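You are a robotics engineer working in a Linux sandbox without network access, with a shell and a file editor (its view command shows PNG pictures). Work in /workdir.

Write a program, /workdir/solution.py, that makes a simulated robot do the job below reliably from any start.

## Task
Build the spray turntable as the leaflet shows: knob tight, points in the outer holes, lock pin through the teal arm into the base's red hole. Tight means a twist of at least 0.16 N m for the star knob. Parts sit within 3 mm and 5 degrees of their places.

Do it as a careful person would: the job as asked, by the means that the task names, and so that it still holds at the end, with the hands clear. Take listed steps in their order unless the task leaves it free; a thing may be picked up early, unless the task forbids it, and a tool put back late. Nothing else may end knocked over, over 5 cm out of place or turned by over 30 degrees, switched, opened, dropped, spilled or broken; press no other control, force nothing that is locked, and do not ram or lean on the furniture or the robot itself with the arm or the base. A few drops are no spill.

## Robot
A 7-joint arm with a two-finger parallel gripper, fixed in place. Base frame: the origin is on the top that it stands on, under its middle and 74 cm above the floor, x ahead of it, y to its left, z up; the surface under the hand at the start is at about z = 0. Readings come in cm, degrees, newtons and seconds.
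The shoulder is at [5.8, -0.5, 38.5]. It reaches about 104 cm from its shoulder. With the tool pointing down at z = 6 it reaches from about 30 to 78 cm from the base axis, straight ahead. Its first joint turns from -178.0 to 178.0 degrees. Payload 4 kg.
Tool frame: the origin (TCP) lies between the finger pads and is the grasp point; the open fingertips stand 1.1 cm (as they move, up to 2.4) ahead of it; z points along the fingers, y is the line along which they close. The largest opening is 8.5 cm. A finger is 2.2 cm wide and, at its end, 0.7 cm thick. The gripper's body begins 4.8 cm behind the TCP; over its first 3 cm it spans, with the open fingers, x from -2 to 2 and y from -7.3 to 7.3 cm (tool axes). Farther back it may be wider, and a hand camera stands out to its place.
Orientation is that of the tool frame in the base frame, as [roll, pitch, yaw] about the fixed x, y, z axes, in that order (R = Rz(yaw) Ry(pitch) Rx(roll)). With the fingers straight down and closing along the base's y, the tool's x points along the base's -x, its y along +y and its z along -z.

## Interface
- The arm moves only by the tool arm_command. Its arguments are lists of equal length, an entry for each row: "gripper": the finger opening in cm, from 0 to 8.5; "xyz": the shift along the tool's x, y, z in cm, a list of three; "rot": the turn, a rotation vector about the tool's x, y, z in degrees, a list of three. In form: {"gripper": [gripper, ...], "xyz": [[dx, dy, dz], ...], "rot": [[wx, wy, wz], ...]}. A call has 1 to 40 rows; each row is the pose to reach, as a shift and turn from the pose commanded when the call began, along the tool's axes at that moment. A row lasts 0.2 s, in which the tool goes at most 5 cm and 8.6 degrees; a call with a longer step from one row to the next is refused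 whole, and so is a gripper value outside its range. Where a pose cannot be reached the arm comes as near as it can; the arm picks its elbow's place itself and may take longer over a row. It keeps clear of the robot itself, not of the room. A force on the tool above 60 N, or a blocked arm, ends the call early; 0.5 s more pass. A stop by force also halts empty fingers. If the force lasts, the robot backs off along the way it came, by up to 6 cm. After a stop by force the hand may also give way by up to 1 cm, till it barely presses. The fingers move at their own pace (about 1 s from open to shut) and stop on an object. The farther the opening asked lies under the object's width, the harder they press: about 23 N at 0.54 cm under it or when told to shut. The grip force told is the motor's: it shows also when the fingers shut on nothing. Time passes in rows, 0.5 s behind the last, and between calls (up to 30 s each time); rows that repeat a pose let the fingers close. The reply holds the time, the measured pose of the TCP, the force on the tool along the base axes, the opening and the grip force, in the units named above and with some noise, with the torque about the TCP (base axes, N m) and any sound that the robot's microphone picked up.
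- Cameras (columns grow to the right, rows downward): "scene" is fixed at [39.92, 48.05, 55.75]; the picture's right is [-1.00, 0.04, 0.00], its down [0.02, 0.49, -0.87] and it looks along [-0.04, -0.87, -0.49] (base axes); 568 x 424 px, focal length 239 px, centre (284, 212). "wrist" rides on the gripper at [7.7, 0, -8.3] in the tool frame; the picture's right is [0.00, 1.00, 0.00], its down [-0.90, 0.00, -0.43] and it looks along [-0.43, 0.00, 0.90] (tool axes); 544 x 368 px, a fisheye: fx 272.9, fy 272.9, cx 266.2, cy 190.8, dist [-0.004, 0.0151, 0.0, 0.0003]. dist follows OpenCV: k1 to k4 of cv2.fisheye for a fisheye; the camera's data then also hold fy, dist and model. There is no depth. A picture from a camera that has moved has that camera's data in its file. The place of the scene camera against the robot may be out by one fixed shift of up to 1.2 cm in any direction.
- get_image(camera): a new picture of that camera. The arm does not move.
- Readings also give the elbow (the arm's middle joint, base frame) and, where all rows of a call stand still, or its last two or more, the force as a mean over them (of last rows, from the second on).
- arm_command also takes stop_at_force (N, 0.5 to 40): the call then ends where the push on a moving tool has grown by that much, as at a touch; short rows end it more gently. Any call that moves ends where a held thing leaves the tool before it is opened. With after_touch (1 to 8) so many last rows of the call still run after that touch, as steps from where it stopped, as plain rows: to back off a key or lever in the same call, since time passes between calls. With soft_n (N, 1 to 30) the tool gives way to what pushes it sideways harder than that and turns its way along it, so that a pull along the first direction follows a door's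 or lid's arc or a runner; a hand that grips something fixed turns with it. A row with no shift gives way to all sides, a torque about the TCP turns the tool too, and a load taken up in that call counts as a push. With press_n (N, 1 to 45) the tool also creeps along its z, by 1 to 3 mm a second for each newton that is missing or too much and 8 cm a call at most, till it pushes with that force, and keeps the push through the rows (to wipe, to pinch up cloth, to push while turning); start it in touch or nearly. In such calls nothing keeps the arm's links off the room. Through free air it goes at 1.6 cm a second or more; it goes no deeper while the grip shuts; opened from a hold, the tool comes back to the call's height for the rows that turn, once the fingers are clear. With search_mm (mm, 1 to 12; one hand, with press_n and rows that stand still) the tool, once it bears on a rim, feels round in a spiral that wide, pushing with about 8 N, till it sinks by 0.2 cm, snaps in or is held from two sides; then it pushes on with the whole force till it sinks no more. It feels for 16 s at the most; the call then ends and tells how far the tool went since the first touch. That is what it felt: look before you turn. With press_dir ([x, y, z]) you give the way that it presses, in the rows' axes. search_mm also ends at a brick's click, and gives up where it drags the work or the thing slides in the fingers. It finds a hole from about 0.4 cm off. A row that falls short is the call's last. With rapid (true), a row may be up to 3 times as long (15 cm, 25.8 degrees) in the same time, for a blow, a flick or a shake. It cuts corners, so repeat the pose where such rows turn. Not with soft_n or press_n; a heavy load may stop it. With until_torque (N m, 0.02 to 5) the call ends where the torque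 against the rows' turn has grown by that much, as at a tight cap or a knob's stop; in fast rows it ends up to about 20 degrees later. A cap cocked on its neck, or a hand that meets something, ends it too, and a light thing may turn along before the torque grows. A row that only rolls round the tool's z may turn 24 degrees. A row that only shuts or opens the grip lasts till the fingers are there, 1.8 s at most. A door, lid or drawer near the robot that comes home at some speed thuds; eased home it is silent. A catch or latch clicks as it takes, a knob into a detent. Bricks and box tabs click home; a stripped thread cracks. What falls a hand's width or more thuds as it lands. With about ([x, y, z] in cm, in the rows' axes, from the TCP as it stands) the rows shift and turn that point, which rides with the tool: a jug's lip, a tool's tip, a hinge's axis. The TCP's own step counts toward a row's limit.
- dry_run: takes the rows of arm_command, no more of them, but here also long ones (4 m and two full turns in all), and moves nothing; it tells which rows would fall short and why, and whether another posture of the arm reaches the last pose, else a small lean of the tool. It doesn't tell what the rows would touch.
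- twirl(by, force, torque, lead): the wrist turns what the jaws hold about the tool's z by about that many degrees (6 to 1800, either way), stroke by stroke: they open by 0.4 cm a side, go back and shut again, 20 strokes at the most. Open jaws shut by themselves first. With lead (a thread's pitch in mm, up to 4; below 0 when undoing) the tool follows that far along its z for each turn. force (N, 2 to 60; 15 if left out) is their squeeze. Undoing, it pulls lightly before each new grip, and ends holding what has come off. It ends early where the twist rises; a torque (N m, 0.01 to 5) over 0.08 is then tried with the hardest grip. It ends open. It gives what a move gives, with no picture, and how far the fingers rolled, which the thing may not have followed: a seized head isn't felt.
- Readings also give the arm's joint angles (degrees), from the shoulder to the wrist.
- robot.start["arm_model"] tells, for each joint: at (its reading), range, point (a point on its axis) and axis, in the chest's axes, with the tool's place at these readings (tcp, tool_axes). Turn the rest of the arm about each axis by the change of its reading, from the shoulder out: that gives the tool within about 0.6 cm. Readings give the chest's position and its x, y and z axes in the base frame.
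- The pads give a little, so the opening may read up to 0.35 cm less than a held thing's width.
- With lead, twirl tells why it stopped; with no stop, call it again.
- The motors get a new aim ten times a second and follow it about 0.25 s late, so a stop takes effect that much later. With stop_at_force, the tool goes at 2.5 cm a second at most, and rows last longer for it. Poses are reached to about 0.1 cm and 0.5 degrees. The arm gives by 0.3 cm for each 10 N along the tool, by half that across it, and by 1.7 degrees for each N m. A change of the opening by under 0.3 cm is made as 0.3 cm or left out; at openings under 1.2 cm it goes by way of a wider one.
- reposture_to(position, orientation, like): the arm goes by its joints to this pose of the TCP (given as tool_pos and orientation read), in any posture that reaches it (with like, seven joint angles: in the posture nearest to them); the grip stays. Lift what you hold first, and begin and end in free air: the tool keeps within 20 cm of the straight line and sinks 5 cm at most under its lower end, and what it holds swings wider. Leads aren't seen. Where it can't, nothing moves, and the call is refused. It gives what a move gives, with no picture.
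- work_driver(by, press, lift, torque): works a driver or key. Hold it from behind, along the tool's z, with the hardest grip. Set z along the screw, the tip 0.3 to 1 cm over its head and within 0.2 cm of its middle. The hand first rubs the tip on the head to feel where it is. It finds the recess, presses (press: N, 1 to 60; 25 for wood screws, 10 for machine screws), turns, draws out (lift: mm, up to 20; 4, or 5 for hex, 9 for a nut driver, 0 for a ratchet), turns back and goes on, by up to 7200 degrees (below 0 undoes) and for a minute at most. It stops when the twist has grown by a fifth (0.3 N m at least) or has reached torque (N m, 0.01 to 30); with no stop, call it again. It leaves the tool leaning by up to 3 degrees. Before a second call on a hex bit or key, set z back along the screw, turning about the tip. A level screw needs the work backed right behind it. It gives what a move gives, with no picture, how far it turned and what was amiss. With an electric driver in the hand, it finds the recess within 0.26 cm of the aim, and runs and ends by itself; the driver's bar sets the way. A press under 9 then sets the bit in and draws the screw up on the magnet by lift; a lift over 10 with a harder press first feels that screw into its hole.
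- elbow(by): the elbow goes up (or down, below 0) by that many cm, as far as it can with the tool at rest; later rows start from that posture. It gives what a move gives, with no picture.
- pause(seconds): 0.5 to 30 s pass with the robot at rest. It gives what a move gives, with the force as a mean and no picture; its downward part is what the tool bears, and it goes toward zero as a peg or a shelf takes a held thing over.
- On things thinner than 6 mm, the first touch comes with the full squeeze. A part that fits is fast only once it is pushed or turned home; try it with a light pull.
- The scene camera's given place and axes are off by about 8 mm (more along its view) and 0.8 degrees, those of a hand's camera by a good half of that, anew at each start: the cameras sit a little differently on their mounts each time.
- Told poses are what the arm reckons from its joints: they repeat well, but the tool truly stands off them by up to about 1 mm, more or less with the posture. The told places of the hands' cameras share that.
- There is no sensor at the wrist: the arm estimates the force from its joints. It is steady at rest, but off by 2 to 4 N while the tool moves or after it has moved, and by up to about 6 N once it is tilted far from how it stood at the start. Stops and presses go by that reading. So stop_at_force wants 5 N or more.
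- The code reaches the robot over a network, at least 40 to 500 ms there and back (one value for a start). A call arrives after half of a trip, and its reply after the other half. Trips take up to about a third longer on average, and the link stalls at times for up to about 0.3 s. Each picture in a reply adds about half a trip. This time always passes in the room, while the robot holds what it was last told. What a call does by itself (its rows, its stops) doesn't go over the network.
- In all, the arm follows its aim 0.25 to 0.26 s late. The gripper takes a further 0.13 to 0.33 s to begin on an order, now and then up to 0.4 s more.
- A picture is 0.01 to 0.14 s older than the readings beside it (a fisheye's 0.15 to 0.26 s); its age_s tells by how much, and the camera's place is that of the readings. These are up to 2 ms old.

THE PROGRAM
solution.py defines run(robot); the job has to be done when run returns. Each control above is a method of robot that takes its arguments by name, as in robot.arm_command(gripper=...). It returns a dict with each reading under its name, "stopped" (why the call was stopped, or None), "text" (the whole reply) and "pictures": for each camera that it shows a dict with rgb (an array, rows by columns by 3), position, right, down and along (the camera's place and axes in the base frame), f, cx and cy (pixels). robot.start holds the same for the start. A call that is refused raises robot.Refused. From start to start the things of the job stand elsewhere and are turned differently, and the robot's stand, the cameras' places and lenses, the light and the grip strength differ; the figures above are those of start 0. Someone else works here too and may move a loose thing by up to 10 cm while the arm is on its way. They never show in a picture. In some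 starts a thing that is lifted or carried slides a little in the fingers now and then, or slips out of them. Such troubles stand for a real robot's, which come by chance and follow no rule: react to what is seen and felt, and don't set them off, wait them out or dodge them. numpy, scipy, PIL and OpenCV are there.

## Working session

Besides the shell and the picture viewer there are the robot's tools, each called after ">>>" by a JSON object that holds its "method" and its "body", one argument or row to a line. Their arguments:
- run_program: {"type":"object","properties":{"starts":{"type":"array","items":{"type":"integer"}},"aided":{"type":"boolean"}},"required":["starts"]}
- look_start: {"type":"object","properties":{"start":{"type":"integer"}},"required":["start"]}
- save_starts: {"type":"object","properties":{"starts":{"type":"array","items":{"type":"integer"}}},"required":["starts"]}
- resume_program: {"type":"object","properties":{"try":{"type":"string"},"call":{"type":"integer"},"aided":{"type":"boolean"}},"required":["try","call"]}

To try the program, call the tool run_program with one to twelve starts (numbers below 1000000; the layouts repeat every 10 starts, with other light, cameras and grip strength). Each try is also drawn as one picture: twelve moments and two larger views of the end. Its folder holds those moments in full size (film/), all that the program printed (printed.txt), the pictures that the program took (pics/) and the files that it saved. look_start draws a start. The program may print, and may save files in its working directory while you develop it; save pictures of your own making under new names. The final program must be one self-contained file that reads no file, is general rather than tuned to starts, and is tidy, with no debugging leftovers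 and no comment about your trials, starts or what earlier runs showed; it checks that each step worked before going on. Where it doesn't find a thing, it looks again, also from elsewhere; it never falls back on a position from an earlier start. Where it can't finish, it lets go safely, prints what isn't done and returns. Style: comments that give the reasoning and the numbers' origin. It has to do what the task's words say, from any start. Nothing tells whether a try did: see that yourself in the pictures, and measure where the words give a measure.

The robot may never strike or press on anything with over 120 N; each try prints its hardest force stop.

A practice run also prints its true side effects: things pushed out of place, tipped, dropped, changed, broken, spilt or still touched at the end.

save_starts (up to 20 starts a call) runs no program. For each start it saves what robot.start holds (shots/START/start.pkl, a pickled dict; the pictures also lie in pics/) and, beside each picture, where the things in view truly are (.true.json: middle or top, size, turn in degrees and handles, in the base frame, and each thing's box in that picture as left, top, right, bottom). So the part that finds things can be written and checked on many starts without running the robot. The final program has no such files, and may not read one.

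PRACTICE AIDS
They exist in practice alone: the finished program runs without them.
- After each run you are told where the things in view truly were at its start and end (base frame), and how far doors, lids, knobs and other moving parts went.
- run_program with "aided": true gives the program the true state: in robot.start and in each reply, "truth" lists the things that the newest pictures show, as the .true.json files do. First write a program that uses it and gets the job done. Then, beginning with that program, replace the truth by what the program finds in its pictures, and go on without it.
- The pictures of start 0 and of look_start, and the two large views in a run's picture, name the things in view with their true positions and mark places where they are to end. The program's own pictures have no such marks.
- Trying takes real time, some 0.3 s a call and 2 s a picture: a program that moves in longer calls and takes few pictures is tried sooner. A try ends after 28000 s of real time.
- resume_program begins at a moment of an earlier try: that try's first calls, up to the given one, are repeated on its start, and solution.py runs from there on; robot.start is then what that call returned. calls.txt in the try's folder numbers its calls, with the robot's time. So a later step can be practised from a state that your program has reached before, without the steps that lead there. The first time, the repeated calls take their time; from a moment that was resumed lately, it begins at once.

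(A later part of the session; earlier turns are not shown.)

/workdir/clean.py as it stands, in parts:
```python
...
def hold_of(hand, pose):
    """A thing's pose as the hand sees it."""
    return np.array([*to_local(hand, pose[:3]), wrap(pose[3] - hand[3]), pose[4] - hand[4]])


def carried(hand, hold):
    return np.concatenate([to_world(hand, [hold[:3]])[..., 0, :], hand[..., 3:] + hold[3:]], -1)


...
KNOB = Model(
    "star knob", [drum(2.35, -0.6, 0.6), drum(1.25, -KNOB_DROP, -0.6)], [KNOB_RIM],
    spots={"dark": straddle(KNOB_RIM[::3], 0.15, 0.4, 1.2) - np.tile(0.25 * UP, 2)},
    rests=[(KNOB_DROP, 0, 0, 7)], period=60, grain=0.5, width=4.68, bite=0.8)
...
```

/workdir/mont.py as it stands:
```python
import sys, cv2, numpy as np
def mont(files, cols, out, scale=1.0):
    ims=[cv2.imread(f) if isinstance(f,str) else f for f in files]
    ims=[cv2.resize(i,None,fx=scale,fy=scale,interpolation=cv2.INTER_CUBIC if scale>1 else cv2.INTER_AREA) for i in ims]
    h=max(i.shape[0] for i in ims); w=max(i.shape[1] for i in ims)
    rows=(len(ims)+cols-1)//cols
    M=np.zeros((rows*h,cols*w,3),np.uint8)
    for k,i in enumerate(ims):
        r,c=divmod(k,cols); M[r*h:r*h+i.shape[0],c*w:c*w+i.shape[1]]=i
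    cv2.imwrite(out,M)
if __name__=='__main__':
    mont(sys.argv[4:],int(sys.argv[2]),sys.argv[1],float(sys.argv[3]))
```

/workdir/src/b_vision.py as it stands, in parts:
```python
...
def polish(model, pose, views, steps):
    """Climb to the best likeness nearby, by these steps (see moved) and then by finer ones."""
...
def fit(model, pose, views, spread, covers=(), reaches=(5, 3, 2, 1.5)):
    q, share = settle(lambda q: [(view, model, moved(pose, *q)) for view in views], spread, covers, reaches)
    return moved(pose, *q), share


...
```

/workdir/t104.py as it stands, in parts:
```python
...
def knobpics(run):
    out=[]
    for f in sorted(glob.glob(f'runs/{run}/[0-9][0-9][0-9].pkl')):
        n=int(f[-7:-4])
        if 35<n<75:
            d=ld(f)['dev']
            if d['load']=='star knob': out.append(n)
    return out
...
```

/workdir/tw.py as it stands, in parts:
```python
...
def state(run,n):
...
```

```bash
cd /workdir && tail -n +331 src/e_job.py; cat dev/hook.py
```

```text
        self.arm.move(moved(hand, up=6))

    def make_room(self):
        """Where the cross would hit the leaflet, nudge that back, by well under the 5 cm allowed."""
        leaflet = self.leaflet.pose
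        cross = np.vstack([to_local(leaflet, to_world(moved(self.base.pose, up=CROSS_TOP - 0.9, turn=turn), TEAL.skin))
                           for turn in (0, 90)])
        gap = np.min(cross[:, 0] - SHEET[0] * cross[:, 2] / SHEET[2], where=np.abs(cross[:, 1]) < 22, initial=9)
        if gap > 0.8:
            return
        self.arm.set_jaws(2.4)
        # Fingertips 3 cm over the table meet the sheet when the TCP is 0.4 cm behind its lower edge.
        if self.travel(moved(leaflet, 3.5, up=5.4, turn=turn) for turn in (0, 180)):
            start = self.arm.pose
            self.arm.move(start - [*(3.9 + min(2 - gap, 3.2)) * level(leaflet[3]), 0, 0], touch=20)
            self.arm.move(start)
            self.survey()

    def deliveries(self, thing, hand, hold, seats):
        """Ways on which a thing, so held, gets to one of the seats, as (way, seat, fall)."""
        for landing, seat, fall in self.bench.landings(thing, hold, seats, thing is self.load)[:10]:
            ways = self.bench.routes(hand, landing, thing.model.width, thing, hold, self.home())
            for way in itertools.islice(ways, 3):
                yield way, seat, fall

    def plan(self, thing, seats, barred):
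        """A way to a grip from which the thing can be taken to one of the seats, and its hold; or None.
        The kinds of hold that fit none of the seats are added to the barred ones."""
        tried = collections.Counter()
        for hand, hold in self.bench.grips(thing, barred):
            # Grips that hold the thing alike land alike: a few of each kind are enough.
            kind = kind_of(hold)
            tried[kind] += 1
            if kind in barred or tried[kind] > 3:
                continue
            if not self.bench.landings(thing, hold, seats):
                barred.add(kind)
                continue
            approach = None
            for onward, _, _ in self.deliveries(thing, hand, hold, seats):
                approach = approach or next(filter(self.arm.reaches, itertools.islice(
                    self.routes(self.arm.pose, hand, thing), 3)), None)
                if not approach:
                    break
                if self.arm.reaches(approach + onward):
                    return approach, hold
            if len(tried.keys() - barred) > 60:
                break

    def berths(self, thing, seats):
        """Places on the table that a part can be brought to, and from there to one of the seats, if any."""
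        here, barred = thing.pose, set()

        def leads_on(pose):
            thing.pose = pose
            onward = not seats or self.plan(thing, seats, barred)
            thing.pose = here
            return onward

        poses = filter(leads_on, itertools.islice(self.bench.berths(thing, self.base.pose), 900))
        for _ in range(5 * any(self.bench.grips(thing, ()))):
            berths = [Seat(Thing(None, pose), pose[2], -0.5, 0.3, turn=0) for pose in itertools.islice(poses, 6)]
            if berths and self.plan(thing, berths, set()):
                return berths

    def park(self, thing, seats=()):
        """Set a part down in a better place; tell whether there was one."""
        berths = self.berths(thing, seats)
        if berths:
            self.pick(thing, berths)
            self.deliver(berths)
        return bool(berths)

    def pick(self, thing, seats):
        model = thing.model
        # From low down, a hand that leans steeply has no direct way to most grips.
        if abs(self.arm.pose[4]) > 45 or self.arm.contorted():
            self.go_home()
        for _ in range(7):
            way, hold = self.plan(thing, seats, set()) or (None, None)
            if way:
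                thing.pose = carried(way[-1], hold)
                self.arm.jaws = model.width + SPARE
                self.arm.move(*way[:-1])
                if self.spot(thing) < 0.6:
                    break
            elif not (seats[0].anchor.model and self.park(thing, seats) or self.nudge(thing)):
                self.mistakes.append((model, thing.pose))
                thing.lose()
                raise Setback(f"there is no way to take the {model.name} to its place from where it lies")
        else:
            raise Setback(f"no grip on the {model.name} stands a closer look")
        # The last looks come when the fingertips are just above the thing.
        rise = 0.8 + model.bite + (model.width / 2 if abs(thing.pose[4]) > 45 else model.skin[:, 2].max())
        for _ in range(3):
            self.arm.move(moved(hand_for(thing.pose, hold), up=rise))
            if self.spot(thing) < 0.3:
                break
        else:
            raise Setback(f"the {model.name} is not found twice in the same place")
        grip = hand_for(thing.pose, hold)
        self.arm.move(moved(grip, up=rise))
        # A ring that lies flat on its ground is so low that the fingertips have to brush that ground.
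        sink = 0.22 * (model in RINGS and self.bench.gaps(grip[None], hand_skin(model.width), thing).min() < 0.2)
        if self.lower(moved(grip, up=-sink), 10) > 0.25 + sink:
            raise Setback(f"the fingers met something beside the {model.name}")
        self.arm.set_jaws(0)
        width = self.arm.opening
        if abs(width - model.width) > (0.2 if model in RINGS else 0.5):
            self.arm.set_jaws(min(max(model.width, width) + SPARE, 8.5))
            raise Setback(f"the jaws shut to {width:.1f} cm, which is not the {model.name}'s width")
        self.load, self.source = thing, Seat(Thing(None, thing.pose), thing.pose[2], 4.0, 0.3, turn=0)
        self.grasp = self.hold = hold_of(self.arm.pose, thing.pose) * [1, 0, 1, 0, 1]

    def nudge(self, thing):
        """Push a part that the fingers can't get round into the open; tell whether there was a way."""
        self.arm.jaws = 0
        for entry, start, end in itertools.islice(self.bench.pushes(thing), 40):
            for way in itertools.islice(self.routes(self.arm.pose, entry), 3):
                if self.arm.reaches(way + [start, end]):
                    self.arm.move(*way, (entry + start) / 2)
                    if self.lower(start, 10) < 0.25:
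                        self.arm.move(end, touch=10)
                        thing.pose = thing.pose + (self.arm.pose - start) * [1, 1, 0, 0, 0]
                        self.arm.move(start)
                    self.arm.move(entry)
                    return True
        return False

    def check_grip(self):
        if self.arm.opening < self.load.model.width - 0.9:
            thing, self.load = self.load, None
            thing.pose = carried(self.arm.pose, self.hold)
            # Lost right over its seat, it may have fallen into place.
            if self.unchecked and apart(thing.pose, self.unchecked[1].pose(0)) > 3:
                self.unchecked = None
            thing.lose()
            raise Setback(f"the {thing.model.name} has left the fingers")

    def deliver(self, seats):
        """Carry the load over one of the seats, put it in and let go."""
        thing = self.load
        # After two misses the pictures are taken to be a little off, and the aim is varied.
        for aside in ((0, 0), (0, 0), (-0.12, 0), (0.12, 0), (0, 0.12), (0, -0.12)):
            way, seat, fall = next((option for option in self.deliveries(thing, self.arm.pose, self.hold, seats)
                                    if self.arm.reaches(option[0])), (None, None, None))
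            if way is None:
                raise Setback(f"there is no way to the {thing.model.name}'s place with this grip")
            self.unchecked = (thing, seat) if seat.anchor.model else None
            self.arm.move(*way[:-1])
            hand = self.line_up(seat, carried(way[-1], self.hold)[3], fall)
            if hand is not None:
                hand, above = moved(hand, *aside), self.arm.pose[2]
                self.arm.move(at_height(hand, above - 2.5 * bool(seat.along)))
                if (self.lock if seat is self.lock_hole else self.insert)(hand) and self.straighten(seat):
                    self.let_go()
                    # A hand that leans steeply may only get out the way that it came.
                    if not any(self.routes(self.arm.pose, self.home())):
                        self.arm.move(*way[-2:0:-1])
                    return
                self.arm.move(at_height(self.arm.pose, above))
                self.look()
        raise Setback(f"the {thing.model.name} doesn't go in")

    def line_up(self, seat, heading, fall):
        """Bring the load just over its seat. Returns the hand's pose for letting go, or None if
        the load has slid so far that the way has to be planned anew."""
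        planned = self.hold
        # From lower down a peg would hide its hole.
        hover = seat.mouth + (3.2 if seat.along else 0.7) - self.load.model.skin[:, 2].min()
        for round_ in range(4):
            # The load and its seat are measured in one picture, so that the arm's own errors cancel.
            self.track(seat, self.look())
            above, hand = (hand_for(at_height(seat.pose(heading), z), self.hold) for z in (hover, seat.height + fall))
            if (np.abs(self.hold - planned) > [0.5, 1, 0.5, 9, 5]).any() or np.isinf(strain(hand, 1.5)):
                return None
            if round_ and (np.abs(wrap(above - self.arm.pose)) < [0.15, 0.15, 0.9, 3, 3]).all():
                break
            self.arm.move(above)
        return hand

    def insert(self, hand):
        """Lower the load into its seat; tell whether it went all the way."""
        if self.lower(hand) < 0.25:
            return True
        # The notches catch at two heights. An arm is gripped off its middle, so a firm push would tip it.
        # The long pin would only pivot in the pads: it has to be aimed anew.
        for _ in range(0 if self.load.model is PIN else 3):
            self.arm.feel_in(3 if self.load.model in BARS else 8)
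            if self.lower(at_height(self.arm.pose, hand[2])) < 0.25:
                return True
        return False

    def straighten(self, seat):
        """An arm that catches pivots in the pads and lets the hand go on down, which only a picture
        shows. If it is a little askew, level it and push it home; tell whether it then lies right."""
        if self.load.model not in BARS or not seat.anchor.model:
            return True
        self.look()
        x, y, z, heading, lean = self.load.pose
        if 1.5 < abs(lean) < 6:
            self.lower(hand_for(np.array([x, y, seat.height, heading, 0]), self.hold), 10)
            self.look()
        return abs(self.load.pose[4]) < 3 and self.load.pose[2] < seat.height + 0.3

    def lock(self, hand):
        """Put the pin through the teal arm, swing the cross with it and feel for the red hole."""
        through = hand[2] + DISC_TOP + 0.5 - (carried(hand, self.hold)[2] - PIN_DROP)
        if not self.insert(at_height(hand, through)):
            return False
        start, axis = at_height(self.arm.pose, through), self.base.pose
        pin, swung = carried(start, self.hold)[:3] - axis[:3], 0
        off = wrap(axis[3] - self.teal.pose[3])

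        def swing(angle):
            return start + [*(Rotation.from_euler("z", angle, degrees=True).apply(pin) - pin), 0, 0]

        # The pin's tip finds the hole from 0.15 cm off, which is 1.6 degrees of the cross.
        for angle in off + 2.5 * np.array([0, 1, -1, 2, -2, 3, -3, 4, -4, 5, -5]):
            self.arm.move(*map(swing, np.linspace(swung, angle, int(abs(angle - swung) / 8) + 2)), touch=12)
            for bar in (self.teal, self.wood):
                bar.pose = moved(bar.pose, turn=angle - swung)
            swung = angle
            if self.lower(at_height(self.arm.pose, hand[2])) < 0.4:
                return True
            self.arm.move(at_height(self.arm.pose, through))
        return False

    def let_go(self):
        thing, self.load = self.load, None
        thing.pose = carried(self.arm.pose, self.hold)
        self.arm.set_jaws(thing.model.width + SPARE - 0.3)
        self.arm.move(moved(self.arm.pose, up=max(4, CARRY + 2.5 - self.arm.pose[2])))

    def put_back(self):
        """Return the load to where it came from, or else set it down on a free spot of the table."""
        try:
            self.deliver([self.source])
        except Setback:
            if self.load:
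                self.set_down()
        self.unchecked = None

    def set_down(self):
        self.rise()
        skin = self.skin()
        spots = [self.base.pose[:3] + distance * level(side) for distance in (16, 24, 32) for side in range(0, 360, 30)]
        hands = np.array([[*spot, bearing(spot) + turn, 0] for spot in spots for turn in (0, 45, -45, 90, -90)])
        hands[:, 2] -= skin[:, 2].min()
        free = (self.bench.gaps(hands, skin, self.load)[:, 1:].min(1) > 1.5) & np.isfinite(strain(hands))
        if not self.travel(moved(hand, up=CARRY) for hand in hands[free]):
            raise Setback(f"there is no room to set the {self.load.model.name} down")
        self.lower(at_height(self.arm.pose, hands[0, 2]))
        self.let_go()

    # The steps -------------------------------------------------------------------------------

    def accept(self):
        """The part that left the hand at a seat, if it is seen to sit there."""
        (thing, seat), known = self.unchecked, self.unchecked[0].pose
        thing.seat, thing.pose = seat, seat.pose((thing.last_seen if known is None else known)[3])
        good = False
        try:
            good = self.confirm(thing)
            self.unchecked = None
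        finally:
            if not good:
                thing.seat = None
                thing.lose()
        if not good:
            raise Setback(f"the {thing.model.name} is not seen in its place")
        return thing

    def install(self, model, seats):
        seats = [seat for seat in seats if all(thing.seat is not seat for thing in self.fitted())]
        loose = [thing for thing in self.all(model) if not thing.seat]
        if self.load and self.load.model is not model:
            self.put_back()
        # The bare hub looks much like a race: a part is only looked for in its seat if it is nowhere else.
        if not self.load and (not self.unchecked or all(
                thing.pose is not None and apart(thing.pose, self.unchecked[1].pose(0)) > 3 for thing in loose)):
            # A point that lies needs the most room to be put in, so it gets the first choice.
            thing = min(loose, key=lambda thing: (
                np.inf if thing.pose is None else apart(thing.pose, self.base.pose) - abs(thing.pose[4])))
            if thing.pose is None:
                self.seek(thing)
            if model in BARS:
                for other in self.bench.covered(self.base.pose):
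                    self.park(other)
            self.pick(thing, seats)
        if self.load:
            self.deliver(seats)
        return self.accept()

    def tighten(self):
        """Take the knob anew, squarely, and turn it until the twist rises."""
        knob = self.knob
        self.arm.jaws = KNOB.width + SPARE
        # This grip is deep enough for the knob's whole way down the thread.
        height = KNOB_TIGHT - KNOB.bite + tip_reach(KNOB.width)
        grip = np.array([*self.base.pose[:2], height, bearing(self.base.pose), 0])
        if not self.travel([moved(grip, up=4)]):
            raise Setback("there is no way to the knob")
        self.track_turntable([self.look()])
        grip[:2] = self.base.pose[:2]
        self.arm.move(moved(grip, up=4))
        if self.lower(grip, 10) > 0.25:
            raise Setback("the fingers met something beside the knob")
        for _ in range(8 * 360 // STROKE):
            self.arm.move(moved(grip, turn=STROKE / 2))
            if self.arm.twist(STROKE, TWIST, PITCH):
                break
        else:
            raise Setback("the knob turns without getting tight")
        self.arm.move(moved(self.arm.pose, up=4.5))
        knob.seat = Seat(self.base, KNOB_TIGHT, STUD_TOP)
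        if not self.confirm(knob):
            raise Setback("the knob is not down on the washer")
        return knob

    def recover(self, attempt):
        if self.load:
            try:
                self.check_grip()
            except Setback as trouble:
                print(f"  {trouble}")
        self.rise()
        if self.load and attempt % 2:
            self.put_back()
        self.survey(attempt)

    def persist(self, name):
        for attempt in range(ATTEMPTS):
            try:
                if attempt:
                    self.recover(attempt - 1)
                self.done[name] = self.steps[name]()
                return
            except Setback as trouble:
                print(f"{name}: {trouble}")
        raise Setback(f"{name} failed {ATTEMPTS} times")

    def build(self):
        self.begin()
        self.make_room()
        for _ in range(2):
            for name in self.steps:
                if name not in self.done:
                    self.persist(name)
            # The pin and the points only stand in their holes: a last look shows that they still do.
            views = self.survey()
            for name, thing in list(self.done.items()):
                if thing.model in (PIN, POINT) and not (self.sits(thing, views) or self.confirm(thing)):
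                    thing.seat = None
                    thing.lose()
                    del self.done[name]
            if len(self.done) == len(self.steps):
                return

    def withdraw(self):
        """End with an empty hand, clear of the work."""
        if self.load:
            self.rise()
            self.put_back()
        if self.leaflet.pose is not None and self.arm.pose[2] < 30:
            self.rise()
            self.travel([self.home()])


def run(robot):
    job = Job(robot)
    for part in (job.build, job.withdraw):
        try:
            part()
        except Setback as trouble:
            print(f"Stopped: {trouble}.")
    left = [name for name in job.steps if name not in job.done]
    print("Not done: " + ", ".join(left) + "." if left else "The turntable is built.")


# ---- development hook (not part of the final program) ----
import pickle, time, traceback
np.set_printoptions(precision=2, suppress=True, linewidth=200)
_NAMES={'turntable base':(BASE,-4.1),'lower cross arm':(TEAL,0),'upper cross arm':(WOOD,0),'bearing race':(RACE,0),'roller cage':(CAGE,0),'nylon washer':(NYLON,0),'star knob':(KNOB,.8),'lock pin':(PIN,2.7),'painting point':(POINT,-.7),'point block':(BLOCK,-1.2),'bearing board':(BOARD,-.8)}
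class _D: truth=[]; n=0; calls=0; job=None; t0=time.time(); f=None; t=0
def _log(*a):
    if _D.f is None: _D.f=open('log.txt','w',buffering=1)
    print('%4.0f c%d'%(_D.t,_D.calls),*a,file=_D.f)
def _err(model,pose):
    if pose is None: return 'none'
    c=[t for t in _D.truth if _NAMES.get(t['name'],[0])[0] is model]
    if not c: return str(pose)
    t=min(c,key=lambda t:np.linalg.norm(np.array(t['centre'])-pose[:3]))
    e=pose[:3]-_NAMES[t['name']][1]*axes(pose)[:,2]-t['centre']
    return f"{pose} err{e}"+(f" a{(pose[3]-t['yaw']+model.period/2)%model.period-model.period/2:.1f}" if model.period>60 else '')+f" tilt{t.get('tilt')}"
class _Robot:
    def __init__(s,r): s.r=r; s.start=r.start; s.Refused=r.Refused
    def __getattr__(s,name):
        def f(**kw):
            _D.calls+=1
            try: r=getattr(s.r,name)(**kw)
            except s.r.Refused as e: _log('REFUSED',name,e); raise
            _D.t=r.get('time_s',_D.t)
            if name=='get_image':
                _D.n+=1; _D.truth=r.get('truth',[]); j=_D.job
                r['dev']=dict(hand=j.arm.pose,grasp=j.grasp,mount=j.mount,opening=j.arm.opening,load=j.load and j.load.model.name,hold=j.hold,things=[(t.model.name,t.pose,bool(t.seat)) for t in j.bench.things])
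                pickle.dump(r,open('%03d.pkl'%_D.n,'wb')); _log('  pic',_D.n)
            elif name=='dry_run':
                if 'short' in r['text']: _log('  dry',r['text'][:150])
            else:
                extra=[l[:170] for l in r['text'].split('\n') if not l.startswith(('hardest','stops so','time_s','tool_pos','orient','contact_f','moment','opening','finger_f','joint','elbow','chest','mean force'))]
                if extra or name!='arm_command' or 'stop_at_force' in kw or 'press_n' in kw:
                    _log('  ',name[:5],{k:v for k,v in kw.items() if k in('stop_at_force','press_n','by')},r['tool_pos'],'F',r['contact_force'],'o',r['opening'],np.round(r['joint angles']).astype(int),extra or '')
                _D.side=max(getattr(_D,'side',0),abs((r['elbow']-SHOULDER)@level(posture(pose_of(r['tool_pos'],Rotation.from_euler('xyz',r['orientation'],degrees=True).as_matrix()@AS_TOOL))[0]+90)))
            return r
        return f
def _wrap(cls,name,after):
    old=getattr(cls,name)
    def f(self,*a,**k):
        t=time.process_time()
        try: r=old(self,*a,**k)
        except Setback as e: _log('SETBACK in',name,e); raise
        if r is None and name=='plan' if not isinstance(r,(np.ndarray,np.generic)) else False: return r
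        _log(name,after(self,r,*a),'(%.0fs)'%(time.process_time()-t) if time.process_time()-t>2 else ''); return r
    setattr(cls,name,f)
_wrap(Job,'take_stock',lambda s,r,*a:'mount %s\n'%s.mount+'\n'.join('        %s %s'%(t.model.name,_err(t.model,t.pose)) for t in s.bench.things[1:] if not t.seat))
_wrap(Job,'spot',lambda s,r,t:f'{t.model.name} {r:.2f} '+_err(t.model,t.pose))
_wrap(Job,'measure_hold',lambda s,r,v:f's{r:.2f} {s.hold} '+_err(s.load.model,s.load.pose))
_wrap(Job,'track',lambda s,r,seat,v:_err(seat.anchor.model,seat.anchor.pose) if seat.anchor.model else '')
_wrap(Job,'plan',lambda s,r,t,*a:f'{t.model.name} hand {r[0][-1]} hold {r[1]} n{len(r[0])}' if r else 'noplan')
_wrap(Job,'berths',lambda s,r,t,*a:f'{t.model.name} {[b.anchor.pose for b in r or []][:2]}')
_wrap(Job,'pick',lambda s,r,*a:f'{s.hold} o{s.arm.opening}')
_wrap(Job,'insert',lambda s,r,hand:f'{r} {s.arm.pose-hand} hand {hand}')
_wrap(Job,'straighten',lambda s,r,seat:f'{r} {s.load.pose}' if s.load.model in BARS else '')
_wrap(Job,'nudge',lambda s,r,t:f'{r} {t.pose}')
_wrap(Job,'seek',lambda s,r,t:_err(t.model,t.pose))
_wrap(Job,'make_room',lambda s,r:f'{s.leaflet.pose}')
_wrap(Job,'confirm',lambda s,r,t:f'{t.model.name} {r} '+_err(t.model,t.pose))
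_wrap(Job,'persist',lambda s,r,name:('=================== '+name+' elbow %.0f'%_D.side,setattr(_D,'side',0))[0])
_wrap(Job,'put_back',lambda s,r:'')
_wrap(Job,'sits',lambda s,r,t,v:f'{t.model.name} {r} share {_D.fit[1]:.2f} {_D.fit[0]-t.seat.pose(t.pose[3])}')
_fit=fit
def fit(*a,**k):
    _D.fit=_fit(*a,**k); return _D.fit
_init=Job.__init__
def _init2(s,robot): _init(s,robot); _D.job=s
Job.__init__=_init2
_run=run
def run(robot):
    _run(_Robot(robot)); print('real %.0f'%(time.time()-_D.t0))
```

```bash
cd /workdir && cat tw.py t104.py t106.py; ls runs | tr '\n' ' '
```

```text
import pickle,glob,time,sys
for f in ('a_shapes','b_vision','c_ways','d_arm','e_job'): exec(open(f'src/{f}.py').read())
from mont import mont
np.set_printoptions(precision=2,suppress=True,linewidth=170)
_s=open('tv.py').read(); exec(_s[_s.index('NAMES='):])
class _R:
    start={}; Refused=KeyError
def state(run,n):
    r=ld(f'runs/{run}/{n:03d}.pkl'); d=r['dev']; j=Job(_R()); j.mount=d['mount']; j.arm.reading={'opening':d['opening']}
    k=0
    for t,(name,p,seat) in zip(j.bench.things,d['things']):
        t.pose=p
        if seat: t.seat=Seat(j.base,p[2],8.1) if t.model not in (TEAL,WOOD) else Seat(j.base if t.model is TEAL else j.teal,5.4,8.1,turn=0 if t.model is TEAL else 90)
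    j.hold=d['hold']; j.loadname=d['load']
    p=r['pictures']['wrist']; p['opening']=d['opening']; j.grasp=d.get('grasp')
    fr=Rotation.from_matrix(np.array([p['right'],p['down'],p['along']]).T).as_matrix()@np.array([[0, -1, 0], [-0.9027, 0, 0.4303], [-0.4303, 0, -0.9027]])
    p['hand']=d.get('hand',pose_of(p['position']-fr@[7.68,0,8.25],fr))
    return j,j.view(p),truth(r.get('truth',[]))
exec(open('tw.py').read()); import re,os
def knobpics(run):
    out=[]
    for f in sorted(glob.glob(f'runs/{run}/[0-9][0-9][0-9].pkl')):
        n=int(f[-7:-4])
        if 35<n<75:
            d=ld(f)['dev']
            if d['load']=='star knob': out.append(n)
    return out
if __name__=='__main__':
  ims=[]
  for run in sys.argv[1:]:
    n=knobpics(run)[0]; j,v,tr=state(run,n); pose=carried(v.hand,j.hold)
    p,sh=fit(KNOB,pose,[v],(0.15,0.1,0.08,0,1.5)); p2,sh2=fit(KNOB,pose,[v],(0.15,0.1,0.08,6,1.5))
    print(run,n,j.hold,j.arm.opening,'fit',hold_of(v.hand,p),sh,'turn',hold_of(v.hand,p2),sh2)
    pts,nm=v.outline(KNOB,pose,()); uv=v.project(to_world(pose,pts)); K=4
    im=cv2.resize(np.uint8((v.picture['rgb'][...,::-1]/255.)**0.7*255),None,fx=K,fy=K,interpolation=cv2.INTER_CUBIC)
    for a in uv: cv2.circle(im,tuple(np.int32((a+0.5)*K)),2,(0,0,255),-1)
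    c=np.int32(uv.mean(0)*K); ims.append(im[c[1]-250:c[1]+250,c[0]-270:c[0]+270])
  mont(ims,3,'v/a.png',1)
exec(open('tw.py').read())
ims=[]
for a in sys.argv[1:]:
    run,n=a.split(':'); j,v,tr=state(run,int(n)); M=next(t.model for t in j.bench.things if t.model.name==j.loadname); pose=carried(v.hand,j.hold)
    p,sh=fit(M,pose,[v],(0.15,0.1,0.08,0,1.5)); print(a,j.hold,sh,likeness(M,p[None],[v]))
    pts,nm=v.outline(M,p,()); uv=v.project(to_world(p,pts)); K=4
    im=cv2.resize(np.uint8((v.picture['rgb'][...,::-1]/255.)**0.7*255),None,fx=K,fy=K,interpolation=cv2.INTER_CUBIC)
    for a in uv: cv2.circle(im,tuple(np.int32((a+0.5)*K)),2,(0,255,0),-1)
    c=np.int32(uv.mean(0)*K); im=np.pad(im,((300,300),(300,300),(0,0))); ims.append(im[c[1]+50:c[1]+550,c[0]+50:c[0]+550])
mont(ims,3,'v/a.png',1)
002_start1 003_start0 004_start0 005_start0 006_start0 007_start0 008_start0 009_start20 009_start21 009_start22 009_start23 009_start24 009_start25 009_start26 009_start27 009_start28 009_start29 010_start21 011_start30 011_start35 011_start36 012_start22 013_start32 013_start33 013_start37 014_start40 014_start41 014_start42 014_start43 014_start44 014_start45 014_start46 014_start47 014_start48 014_start49 015_start50 015_start51 015_start52 015_start53 015_start54 015_start55 015_start56 015_start57 015_start58 015_start59 016_start51 017_start51 018_start100 018_start103 018_start106 018_start108 019_start110 019_start113 019_start115 019_start118 020_start120 020_start122 020_start124 020_start126 020_start127 020_start129 021_start60 021_start61 021_start62 021_start63 021_start64 021_start65 021_start66 021_start67 021_start68 021_start69 022_start61 022_start67 022_start69 022_start71 023_start69 024_start69 025_start69 026_start69 027_start69 028_start61 029_start106 029_start110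 029_start113 029_start115 029_start132 029_start134 030_start72 031_start200 031_start201 031_start202 031_start203 031_start204 031_start205 031_start206 031_start207 031_start208 031_start209 031_start211 031_start217 032_start202 033_start202 033_start212 033_start213 033_start214 033_start215 033_start216 033_start218 033_start219 033_start220 033_start221 033_start222 033_start227 034_start20 034_start21 034_start23 034_start24 034_start26 034_start27 034_start28 034_start29 035_start22 036_start230 036_start231 036_start234 036_start237 037_start234 038_start300 038_start301 038_start302 038_start303 038_start304 038_start305 038_start306 038_start307 038_start308 038_start309 040_start0 040_start301 
```

```bash
cd /workdir && cat > t107.py <<'E'
exec(open('t104.py').read().split("if __name__")[0])
import os
for d in sorted(glob.glob('runs/03[1368]_start*'))+sorted(glob.glob('runs/021_*')):
    run=os.path.basename(d)
    try: ns=knobpics(run)
    except Exception as e: continue
    for n in ns[:2]:
        j,v,tr=state(run,n); g=j.grasp if j.grasp is not None else j.hold
        pose=carried(v.hand,g)
        p,sh=fit(KNOB,pose,[v],(0.15,0.1,0.08,0,1.5))
        p2,sh2=fit(KNOB,pose,[v],(0.15,0.1,0.08,8,1.5))
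        s=polish(KNOB,pose,[v],(0,0,0,8,0))[1]
        p3,sh3=fit(KNOB,s,[v],(0.15,0.1,0.08,5,1.5))
        t=[x for x in tr.get(KNOB,[])] if isinstance(tr,dict) else ''
        print(run,n,'g',g,'|',(hold_of(v.hand,p)-g),'%.2f'%sh,'|',hold_of(v.hand,p2)-g,'%.2f'%sh2,'|',hold_of(v.hand,p3)-g,'%.2f'%sh3)
E
OMP_NUM_THREADS=1 timeout 550 python t107.py 2>&1 | cut -c1-210 | head -90
```

```text
031_start200 46 g [ 0.04 -0.   -1.38  0.    0.1 ] | [-0.01 -0.01 -0.03 -0.    0.53] 1.00 | [-0.02 -0.01 -0.04 -0.55  0.47] 1.00 | [-0.02 -0.01 -0.04 -0.54  0.5 ] 1.00
031_start200 47 g [ 0.02 -0.01 -1.41 -0.    0.63] | [-0.01  0.02 -0.02  0.   -0.21] 1.00 | [-0.01  0.02 -0.02  0.13 -0.21] 1.00 | [-0.01  0.02 -0.02  0.19 -0.13] 1.00
031_start201 43 g [-0.01  0.   -1.39  0.   -0.  ] | [ 0.01 -0.01 -0.04  0.    0.77] 0.98 | [ 0.   -0.   -0.04  0.69  0.78] 0.96 | [ 0.   -0.01 -0.04  0.24  0.78] 0.96
031_start201 44 g [-0.   -0.01 -1.43  0.    0.77] | [-0.01 -0.01 -0.02  0.   -0.26] 1.00 | [-0.   -0.   -0.    0.73 -0.02] 1.00 | [-0.01  0.   -0.01  0.55 -0.09] 1.00
031_start202 41 g [ -0.18  -0.    -1.37   0.   -10.2 ] | [-0.02 -0.   -0.01  0.    0.62] 1.00 | [-0.01 -0.   -0.01  0.28  0.61] 1.00 | [-0.01 -0.   -0.01  0.44  0.58] 0.98
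031_start202 42 g [-0.19 -0.   -1.38  0.   -9.58] | [-0.   -0.    0.    0.    0.19] 0.98 | [-0.01 -0.01 -0.    0.2   0.12] 0.98 | [-0.01 -0.01 -0.    0.34  0.11] 0.98
031_start203 39 g [-0.08 -0.   -1.32 -0.    0.1 ] | [ 0.   -0.   -0.02 -0.    0.27] 1.00 | [ 0.   -0.   -0.02 -0.77  0.3 ] 1.00 | [ 0.   -0.   -0.02 -0.62  0.26] 1.00
031_start203 40 g [-0.08 -0.   -1.34 -0.    0.37] | [-0.    0.   -0.01 -0.   -0.05] 1.00 | [-0.01  0.01 -0.01 -0.54 -0.12] 0.96 | [-0.01  0.01 -0.01 -0.62 -0.11] 0.96
031_start204 38 g [-0.28  0.   -1.26  0.   -9.9 ] | [ 0.06 -0.01  0.    0.    0.29] 0.96 | [ 0.06 -0.01  0.    0.37  0.26] 0.96 | [ 0.05 -0.   -0.    0.46  0.16] 0.96
031_start204 39 g [-0.22 -0.01 -1.26  0.   -9.61] | [ 0.    0.02 -0.    0.    0.03] 1.00 | [0.   0.02 0.   0.6  0.  ] 0.98 | [-0.    0.02 -0.    0.59 -0.02] 0.98
031_start205 40 g [ 0.03 -0.   -1.37 -0.   -0.3 ] | [-0.01 -0.02 -0.03 -0.    0.54] 1.00 | [-0.01 -0.01 -0.04 -0.32  0.5 ] 1.00 | [-0.01 -0.02 -0.04 -0.3   0.54] 1.00
031_start205 41 g [ 0.02 -0.02 -1.41 -0.    0.24] | [-0.02  0.01 -0.03 -0.   -0.09] 0.94 | [-0.02  0.01 -0.03 -0.32 -0.19] 0.94 | [-0.02  0.01 -0.02 -0.55 -0.13] 0.94
031_start206 44 g [-0.01  0.   -1.37 -0.    0.1 ] | [-0.    0.   -0.02 -0.    0.39] 1.00 | [-0.    0.   -0.02 -0.09  0.4 ] 1.00 | [-0.    0.   -0.02 -0.06  0.4 ] 1.00
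031_start206 45 g [-0.01  0.   -1.39 -0.    0.49] | [-0.   -0.01 -0.01 -0.   -0.13] 0.98 | [ 0.   -0.01 -0.   -0.05 -0.05] 0.98 | [ 0.   -0.01 -0.   -0.01 -0.06] 0.98
031_start207 43 g [-0.01  0.   -1.41 -0.   -0.1 ] | [-0.02  0.01 -0.    0.   -0.02] 0.96 | [-0.01  0.    0.    0.25  0.02] 0.96 | [-0.01  0.01  0.    0.17  0.03] 0.98
031_start207 44 g [-0.03  0.01 -1.41  0.   -0.12] | [-0.    0.   -0.    0.   -0.01] 1.00 | [-0.    0.    0.    0.53  0.04] 1.00 | [-0.    0.    0.    0.55  0.07] 1.00
031_start208 51 g [ 0.07  0.   -1.39  0.    0.3 ] | [-0.02  0.   -0.02  0.    0.49] 1.00 | [-0.03  0.   -0.03  0.91  0.35] 1.00 | [-0.02  0.   -0.03  1.12  0.37] 1.00
031_start208 52 g [ 0.05  0.   -1.41  0.    0.79] | [-0.   -0.   -0.    0.   -0.03] 1.00 | [-0.01 -0.   -0.01  0.94 -0.07] 1.00 | [-0.01 -0.   -0.01  1.    0.02] 1.00
031_start209 40 g [-0.03  0.   -1.33 -0.    0.4 ] | [-0.01  0.   -0.04 -0.    0.46] 0.98 | [-0.01  0.   -0.05 -0.37  0.49] 1.00 | [-0.01  0.   -0.05 -0.25  0.56] 1.00
031_start209 41 g [-0.04  0.   -1.37 -0.    0.86] | [-0.   -0.   -0.01 -0.   -0.11] 0.98 | [-0.01 -0.   -0.01 -0.35 -0.08] 1.00 | [-0.01  0.   -0.02 -0.24 -0.12] 1.00
031_start211 42 g [ 0.    0.   -1.43 -0.   -0.3 ] | [ 0.   -0.01 -0.02 -0.    0.21] 1.00 | [ 0.   -0.01 -0.02 -0.13  0.22] 1.00 | [ 0.   -0.01 -0.02 -0.45  0.22] 1.00
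031_start211 43 g [ 0.   -0.01 -1.45 -0.   -0.09] | [-0.01  0.   -0.01 -0.   -0.25] 0.94 | [-0.01  0.   -0.01 -0.13 -0.2 ] 0.92 | [-0.01  0.   -0.01 -0.23 -0.2 ] 0.92
031_start217 41 g [ 0.08 -0.   -1.37  0.    0.3 ] | [-0.06 -0.01 -0.03 -0.    0.45] 0.98 | [-0.06 -0.01 -0.04 -0.52  0.38] 0.98 | [-0.06 -0.01 -0.04 -0.26  0.41] 0.98
031_start217 42 g [ 0.02 -0.01 -1.4  -0.    0.75] | [-0.01  0.   -0.01 -0.   -0.14] 1.00 | [-0.    0.   -0.01 -0.1  -0.16] 1.00 | [-0.    0.   -0.01 -0.08 -0.17] 1.00
033_start202 41 g [-0.29  0.   -1.36 -0.   -9.9 ] | [ 0.03  0.02 -0.03  0.   -0.04] 0.31 | [ -0.01   0.    -0.02 -14.42   0.42] 0.94 | [ -0.01  -0.    -0.02 -14.69   0.49] 0.96
033_start202 42 g [-0.27  0.02 -1.39  0.   -9.94] | [ 0.05 -0.12  0.01 -0.    0.3 ] 0.33 | [ -0.05  -0.01   0.01 -14.47   0.29] 0.96 | [ -0.05  -0.01   0.01 -14.48   0.3 ] 0.96
033_start212 41 g [ -0.21  -0.    -1.36  -0.   -10.1 ] | [-0.05 -0.   -0.03 -0.    1.  ] 0.94 | [-0.05 -0.   -0.03 -0.02  1.04] 0.94 | [-0.05 -0.   -0.02 -0.09  1.01] 0.94
033_start212 42 g [-0.26 -0.   -1.39 -0.   -9.1 ] | [-0.    0.01 -0.    0.   -0.01] 1.00 | [-0.    0.01 -0.    0.19  0.03] 1.00 | [ 0.    0.01 -0.    0.3   0.01] 1.00
033_start213 39 g [-0.04 -0.   -1.35 -0.    0.4 ] | [-0.03  0.02 -0.02  0.    0.37] 1.00 | [-0.04  0.02 -0.02  0.01  0.34] 1.00 | [-0.03  0.02 -0.02  0.12  0.35] 1.00
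033_start213 40 g [-0.08  0.02 -1.37  0.    0.77] | [-0.   -0.01 -0.01 -0.   -0.08] 1.00 | [-0.01 -0.01 -0.01 -0.12 -0.13] 1.00 | [-0.01 -0.01 -0.01 -0.06 -0.14] 1.00
033_start214 38 g [ -0.24   0.    -1.36   0.   -10.  ] | [0.02 0.01 0.01 0.   0.17] 0.98 | [0.01 0.01 0.   1.15 0.13] 0.96 | [0.01 0.01 0.   1.05 0.09] 0.96
033_start214 39 g [-0.22  0.01 -1.35  0.   -9.83] | [ 0.01 -0.01  0.01  0.    0.17] 0.98 | [ 0.01 -0.01  0.01  1.    0.04] 0.98 | [ 0.01 -0.01  0.01  0.93  0.05] 0.98
033_start215 38 g [ 0.04  0.   -1.38  0.    0.  ] | [-0.01 -0.   -0.01  0.    0.27] 1.00 | [-0.01 -0.   -0.01  0.06  0.27] 1.00 | [-0.01 -0.   -0.    0.13  0.3 ] 1.00
033_start215 39 g [ 0.03 -0.   -1.39  0.    0.27] | [-0.    0.   -0.01 -0.   -0.06] 0.98 | [-0.01  0.   -0.01  0.06 -0.07] 0.96 | [-0.01  0.   -0.01 -0.06 -0.05] 0.98
033_start216 38 g [-0.05  0.   -1.36 -0.   -0.1 ] | [-0.02  0.01 -0.04 -0.    0.48] 1.00 | [-0.02  0.01 -0.04 -0.14  0.46] 1.00 | [-0.01  0.01 -0.03 -0.19  0.58] 1.00
033_start216 39 g [-0.07  0.01 -1.4  -0.    0.38] | [-0.    0.    0.   -0.    0.01] 1.00 | [-0.    0.01 -0.    0.06 -0.03] 1.00 | [-0.01  0.   -0.01 -0.19 -0.09] 1.00
033_start218 39 g [ 0.05  0.   -1.37 -0.   -0.1 ] | [-0.   -0.   -0.04  0.    0.25] 1.00 | [ 0.   -0.   -0.04  0.09  0.26] 1.00 | [-0.   -0.   -0.04  0.15  0.24] 1.00
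033_start218 40 g [ 0.05 -0.   -1.41  0.    0.15] | [-0.01 -0.   -0.01  0.   -0.11] 0.98 | [-0.   -0.   -0.01  0.22 -0.06] 0.98 | [-0.   -0.   -0.01  0.24 -0.07] 0.98
033_start219 39 g [-0.01 -0.   -1.34 -0.    0.2 ] | [-0.02  0.01 -0.02 -0.    0.09] 1.00 | [-0.02  0.01 -0.02 -0.41  0.1 ] 1.00 | [-0.02  0.01 -0.02 -0.34  0.08] 1.00
033_start219 40 g [-0.03  0.01 -1.36 -0.    0.29] | [-0.01  0.01 -0.01 -0.   -0.07] 1.00 | [-0.01  0.01 -0.01 -0.22 -0.07] 1.00 | [-0.01  0.01 -0.01 -0.25 -0.09] 1.00
033_start220 43 g [ 0.04  0.   -1.42  0.    0.1 ] | [ 0.03  0.   -0.02  0.    0.28] 1.00 | [ 0.03  0.   -0.02  0.16  0.23] 1.00 | [ 0.02 -0.   -0.03  0.22  0.17] 1.00
033_start220 44 g [ 0.07  0.   -1.44  0.    0.38] | [-0.   -0.   -0.    0.   -0.02] 0.98 | [-0.   -0.   -0.01  0.18 -0.09] 1.00 | [-0.   -0.   -0.01  0.13 -0.09] 0.98
033_start221 42 g [ 0.02  0.   -1.38 -0.   -0.1 ] | [-0.04 -0.02 -0.05 -0.    0.82] 0.96 | [-0.03 -0.02 -0.04 -0.26  0.92] 0.98 | [-0.03 -0.02 -0.04 -0.34  0.91] 0.98
033_start221 43 g [-0.02 -0.02 -1.43 -0.    0.72] | [-0.02  0.03 -0.03  0.   -0.4 ] 0.98 | [-0.02  0.03 -0.03  0.27 -0.46] 0.98 | [-0.02  0.03 -0.02  0.17 -0.4 ] 0.98
033_start222 42 g [ -0.21  -0.    -1.34   0.   -10.  ] | [-0.04 -0.01 -0.02  0.    0.58] 0.98 | [-0.03 -0.01 -0.02  0.37  0.63] 0.98 | [-0.03 -0.01 -0.02  0.34  0.57] 0.98
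033_start222 43 g [-0.24 -0.01 -1.37  0.   -9.42] | [0.   0.01 0.   0.   0.07] 0.98 | [0.   0.   0.   0.26 0.08] 0.98 | [ 0.    0.   -0.    0.41  0.02] 0.98
033_start227 43 g [ 0.01 -0.   -1.4   0.    0.3 ] | [ 0.01 -0.01 -0.03 -0.    0.04] 1.00 | [ 0.01 -0.   -0.03 -0.54  0.03] 1.00 | [ 0.01 -0.   -0.03 -0.47  0.05] 1.00
033_start227 44 g [ 0.02 -0.01 -1.43 -0.    0.34] | [ 0.    0.02 -0.   -0.   -0.02] 1.00 | [-0.    0.02 -0.   -0.16 -0.14] 1.00 | [-0.    0.02 -0.   -0.35 -0.07] 1.00
036_start230 55 g [-0.04 -0.   -1.38  0.   -0.2 ] | [ 0.02  0.   -0.04  0.    0.61] 1.00 | [ 0.01  0.   -0.04  0.45  0.52] 1.00 | [ 0.01  0.   -0.05  0.47  0.48] 1.00
036_start230 56 g [-0.03  0.   -1.42  0.    0.41] | [-0.01 -0.01 -0.01  0.   -0.08] 1.00 | [-0.01 -0.01 -0.01  0.45 -0.09] 1.00 | [-0.01 -0.01 -0.01  0.54 -0.09] 1.00
036_start234 58 g [-0.02 -0.   -1.44 -0.    0.  ] | [ 0.03  0.   -0.04 -0.    0.13] 1.00 | [ 0.02 -0.01 -0.05 -0.58 -0.09] 1.00 | [ 0.02 -0.   -0.05 -0.54 -0.08] 1.00
036_start234 59 g [ 0.01  0.   -1.48 -0.    0.13] | [-0.01  0.01 -0.   -0.    0.01] 1.00 | [-0.01  0.01 -0.01 -0.38 -0.08] 1.00 | [-0.01  0.01 -0.01 -0.36 -0.17] 1.00
036_start237 59 g [-0.04  0.   -1.39  0.   -0.1 ] | [ 0.03 -0.   -0.03  0.    0.31] 0.98 | [ 0.03 -0.01 -0.03  0.1   0.35] 1.00 | [ 0.02 -0.   -0.04 -0.09  0.24] 0.98
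036_start237 60 g [-0.01 -0.   -1.42  0.    0.21] | [-0.01  0.02 -0.    0.    0.06] 1.00 | [0.   0.02 0.01 0.26 0.12] 1.00 | [-0.    0.02  0.    0.2   0.1 ] 1.00
038_start300 38 g [ 0.02  0.   -1.33 -0.   -0.1 ] | [ 0.01 -0.01 -0.04 -0.    0.52] 1.00 | [ 0.01 -0.01 -0.04 -0.02  0.53] 1.00 | [ 0.01 -0.01 -0.04  0.08  0.48] 1.00
038_start300 39 g [ 0.03 -0.01 -1.37 -0.    0.42] | [-0.01  0.   -0.01  0.   -0.06] 1.00 | [-0.01  0.   -0.01  0.04 -0.05] 1.00 | [-0.01  0.   -0.01  0.1  -0.1 ] 1.00
038_start302 46 g [ -0.25  -0.    -1.45  -0.   -10.2 ] | [-0.03 -0.01 -0.04  0.    1.02] 0.92 | [-0.03 -0.01 -0.04  0.03  1.  ] 0.92 | [-0.02 -0.01 -0.04 -0.11  1.1 ] 0.92
038_start302 47 g [-0.28 -0.01 -1.49  0.   -9.18] | [ 0.    0.   -0.01 -0.   -0.31] 1.00 | [ 0.   -0.   -0.   -0.12 -0.21] 1.00 | [ 0.   -0.   -0.01  0.07 -0.2 ] 1.00
038_start303 43 g [-0.03 -0.   -1.39  0.    0.2 ] | [ 0.01  0.   -0.02 -0.    0.48] 0.98 | [-0.    0.   -0.03 -0.96  0.44] 1.00 | [ 0.    0.   -0.03 -0.83  0.44] 1.00
038_start303 44 g [-0.02  0.   -1.41 -0.    0.68] | [-0.    0.01 -0.   -0.   -0.01] 1.00 | [-0.01  0.01 -0.01 -0.55  0.01] 1.00 | [-0.01  0.01 -0.01 -0.51  0.04] 1.00
038_start304 38 g [-0.12  0.   -1.42 -0.   -5.  ] | [ 0.02  0.01 -0.04  0.    0.7 ] 1.00 | [ 0.02  0.01 -0.04  0.26  0.72] 1.00 | [ 0.02  0.01 -0.04  0.02  0.73] 1.00
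038_start304 39 g [-0.11  0.01 -1.47  0.   -4.3 ] | [-0.    0.01 -0.    0.    0.01] 0.96 | [-0.    0.01 -0.    0.12  0.01] 0.96 | [-0.    0.01 -0.   -0.   -0.04] 0.96
038_start305 43 g [-0.01  0.   -1.37  0.   -0.2 ] | [-0.01 -0.01 -0.03  0.    0.61] 0.96 | [-0.01 -0.01 -0.03  0.65  0.72] 0.96 | [-0.02 -0.01 -0.04  0.18  0.57] 0.96
038_start305 44 g [-0.03 -0.01 -1.4   0.    0.41] | [-0.02  0.02 -0.02  0.   -0.31] 0.96 | [-0.01  0.02 -0.02  0.68 -0.1 ] 0.96 | [-0.01  0.02 -0.02  0.59 -0.14] 0.96
038_start306 38 g [-0.07 -0.   -1.36  0.    0.1 ] | [-0.03  0.02  0.    0.    0.15] 1.00 | [-0.03  0.02  0.    0.22  0.12] 1.00 | [-0.03  0.02  0.    0.21  0.2 ] 1.00
038_start306 39 g [-0.1   0.02 -1.36  0.    0.25] | [ 0.   -0.01 -0.   -0.   -0.19] 0.98 | [ 0.   -0.02 -0.   -0.28 -0.17] 0.96 | [ 0.   -0.01 -0.   -0.19 -0.16] 0.96
038_start307 40 g [ 0.06  0.   -1.3   0.    0.3 ] | [-0.07 -0.   -0.02 -0.    0.25] 0.96 | [-0.07 -0.   -0.02 -0.06  0.23] 0.96 | [-0.07 -0.   -0.02 -0.13  0.23] 0.96
038_start307 41 g [-0.02 -0.   -1.32 -0.    0.55] | [-0.01  0.   -0.01  0.   -0.13] 0.94 | [-0.    0.   -0.01  0.13 -0.1 ] 0.94 | [-0.    0.   -0.01  0.27 -0.13] 0.94
038_start308 39 g [ 0.01 -0.   -1.44  0.    0.  ] | [-0.07 -0.   -0.04  0.    0.34] 1.00 | [-0.06 -0.   -0.03  0.59  0.42] 1.00 | [-0.06 -0.   -0.03  0.51  0.39] 1.00
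038_start308 40 g [-0.06 -0.   -1.48  0.    0.34] | [-0.01 -0.   -0.01  0.   -0.03] 0.98 | [-0.    0.   -0.    0.71  0.03] 1.00 | [-0.   0.  -0.   0.6  0. ] 1.00
038_start309 45 g [-0.03  0.   -1.41  0.    0.2 ] | [-0.02 -0.02 -0.02  0.    0.93] 0.49 | [-0.01  0.   -0.05  6.15  0.26] 1.00 | [-0.01  0.   -0.05  6.07  0.25] 1.00
038_start309 46 g [-0.05 -0.02 -1.43  0.    1.13] | [ 0.   -0.   -0.02  0.    0.08] 0.45 | [ 0.02  0.03 -0.03  6.4  -0.56] 1.00 | [ 0.02  0.02 -0.02  6.45 -0.53] 1.00
021_start60 37 g [-0.01  0.   -1.41 -0.    0.  ] | [ 0.03  0.   -0.03 -0.    0.16] 1.00 | [ 0.03  0.   -0.03 -0.17  0.14] 1.00 | [ 0.03  0.   -0.03 -0.21  0.14] 1.00
021_start60 38 g [ 0.02  0.   -1.44 -0.    0.16] | [-0.   -0.   -0.01 -0.   -0.05] 1.00 | [-0.01  0.   -0.01 -0.05 -0.07] 1.00 | [-0.    0.   -0.01 -0.13 -0.04] 1.00
021_start62 39 g [ -0.27  -0.    -1.39   0.   -10.1 ] | [ 0.04 -0.01 -0.01  0.   -0.3 ] 0.61 | [-0.03 -0.01 -0.01  6.32  0.51] 0.98 | [-0.02 -0.01 -0.01  6.03  0.37] 1.00
021_start62 40 g [ -0.23  -0.01  -1.41   0.   -10.4 ] | [-0.   -0.    0.    0.   -0.38] 0.46 | [-0.08  0.02 -0.    6.4   0.69] 1.00 | [-0.08  0.02 -0.    6.48  0.68] 1.00
021_start63 36 g [ 0.02  0.   -1.33 -0.    0.  ] | [-0.    0.01 -0.06 -0.    0.82] 0.94 | [-0.02  0.01 -0.08 -0.43  0.65] 0.96 | [-0.02  0.01 -0.07 -0.54  0.74] 0.96
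021_start63 37 g [ 0.01  0.01 -1.39 -0.    0.82] | [-0.01  0.01 -0.02 -0.   -0.15] 0.96 | [-0.02  0.   -0.03 -0.36 -0.18] 1.00 | [-0.02  0.   -0.03 -0.22 -0.25] 1.00
021_start64 42 g [-0.08 -0.   -1.27  0.   -5.  ] | [ 0.03 -0.   -0.02 -0.    0.43] 0.98 | [ 0.03 -0.   -0.01 -0.45  0.47] 0.96 | [ 0.03 -0.01 -0.01 -0.77  0.44] 0.96
021_start64 43 g [-0.06 -0.   -1.29 -0.   -4.57] | [ 0.    0.    0.01 -0.    0.14] 0.98 | [ 0.01  0.    0.01 -0.29  0.24] 0.98 | [ 0.    0.    0.01 -0.4   0.19] 0.98
021_start65 42 g [ 0.   0.  -1.4  0.   0.2] | [-0.02 -0.   -0.02 -0.    0.57] 1.00 | [-0.02 -0.01 -0.02 -0.12  0.52] 1.00 | [-0.02 -0.01 -0.02 -0.47  0.5 ] 1.00
021_start65 43 g [-0.02 -0.   -1.42 -0.    0.77] | [-0.01  0.01 -0.01 -0.   -0.07] 0.94 | [-0.01  0.01 -0.01 -0.31 -0.17] 0.96 | [-0.01  0.01 -0.02 -0.22 -0.19] 0.96
021_start66 48 g [-0.02 -0.   -1.42 -0.    0.2 ] | [ 0.02  0.   -0.04 -0.    0.65] 1.00 | [ 0.02 -0.   -0.04 -0.49  0.52] 1.00 | [ 0.02  0.   -0.04 -0.42  0.54] 1.00
021_start66 49 g [-0.    0.   -1.46 -0.    0.85] | [ 0.    0.01 -0.   -0.   -0.14] 1.00 | [ 0.    0.01 -0.01 -0.49 -0.16] 1.00 | [-0.    0.01 -0.01 -0.29 -0.23] 1.00
021_start67 47 g [ 0.02 -0.   -1.44  0.   -0.2 ] | [-0.03 -0.01 -0.04  0.    0.4 ] 1.00 | [-0.03 -0.01 -0.04  0.23  0.42] 0.98 | [-0.03 -0.01 -0.04  0.15  0.4 ] 0.98
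021_start67 48 g [-0.01 -0.01 -1.48  0.    0.2 ] | [-0.    0.   -0.    0.   -0.03] 0.94 | [-0.01  0.   -0.01  0.21 -0.18] 0.94 | [-0.    0.   -0.01  0.25 -0.16] 0.92
021_start68 37 g [-0.02 -0.   -1.4  -0.    0.3 ] | [-0.01 -0.01 -0.02 -0.   -0.14] 1.00 | [-0.01 -0.02 -0.03 -0.31 -0.23] 1.00 | [-0.01 -0.02 -0.02 -0.44 -0.22] 1.00
021_start68 38 g [-0.02 -0.01 -1.42 -0.    0.16] | [-0.    0.02 -0.   -0.   -0.02] 1.00 | [-0.01  0.01 -0.01 -0.08 -0.05] 0.98 | [-0.    0.01 -0.01 -0.15 -0.06] 1.00
021_start69 68 g [ 0.05  0.   -1.42  0.    0.  ] | [-0.05 -0.   -0.07 -0.    0.74] 0.98 | [-0.04 -0.   -0.06 -0.08  0.78] 0.98 | [-0.04 -0.   -0.07  0.2   0.77] 0.98
021_start69 69 g [-0.   -0.   -1.49 -0.    0.74] | [-0.01 -0.01 -0.02  0.   -0.33] 0.96 | [-0.01 -0.   -0.02  0.07 -0.28] 0.96 | [-0.   -0.01 -0.02  0.03 -0.36] 0.94
```

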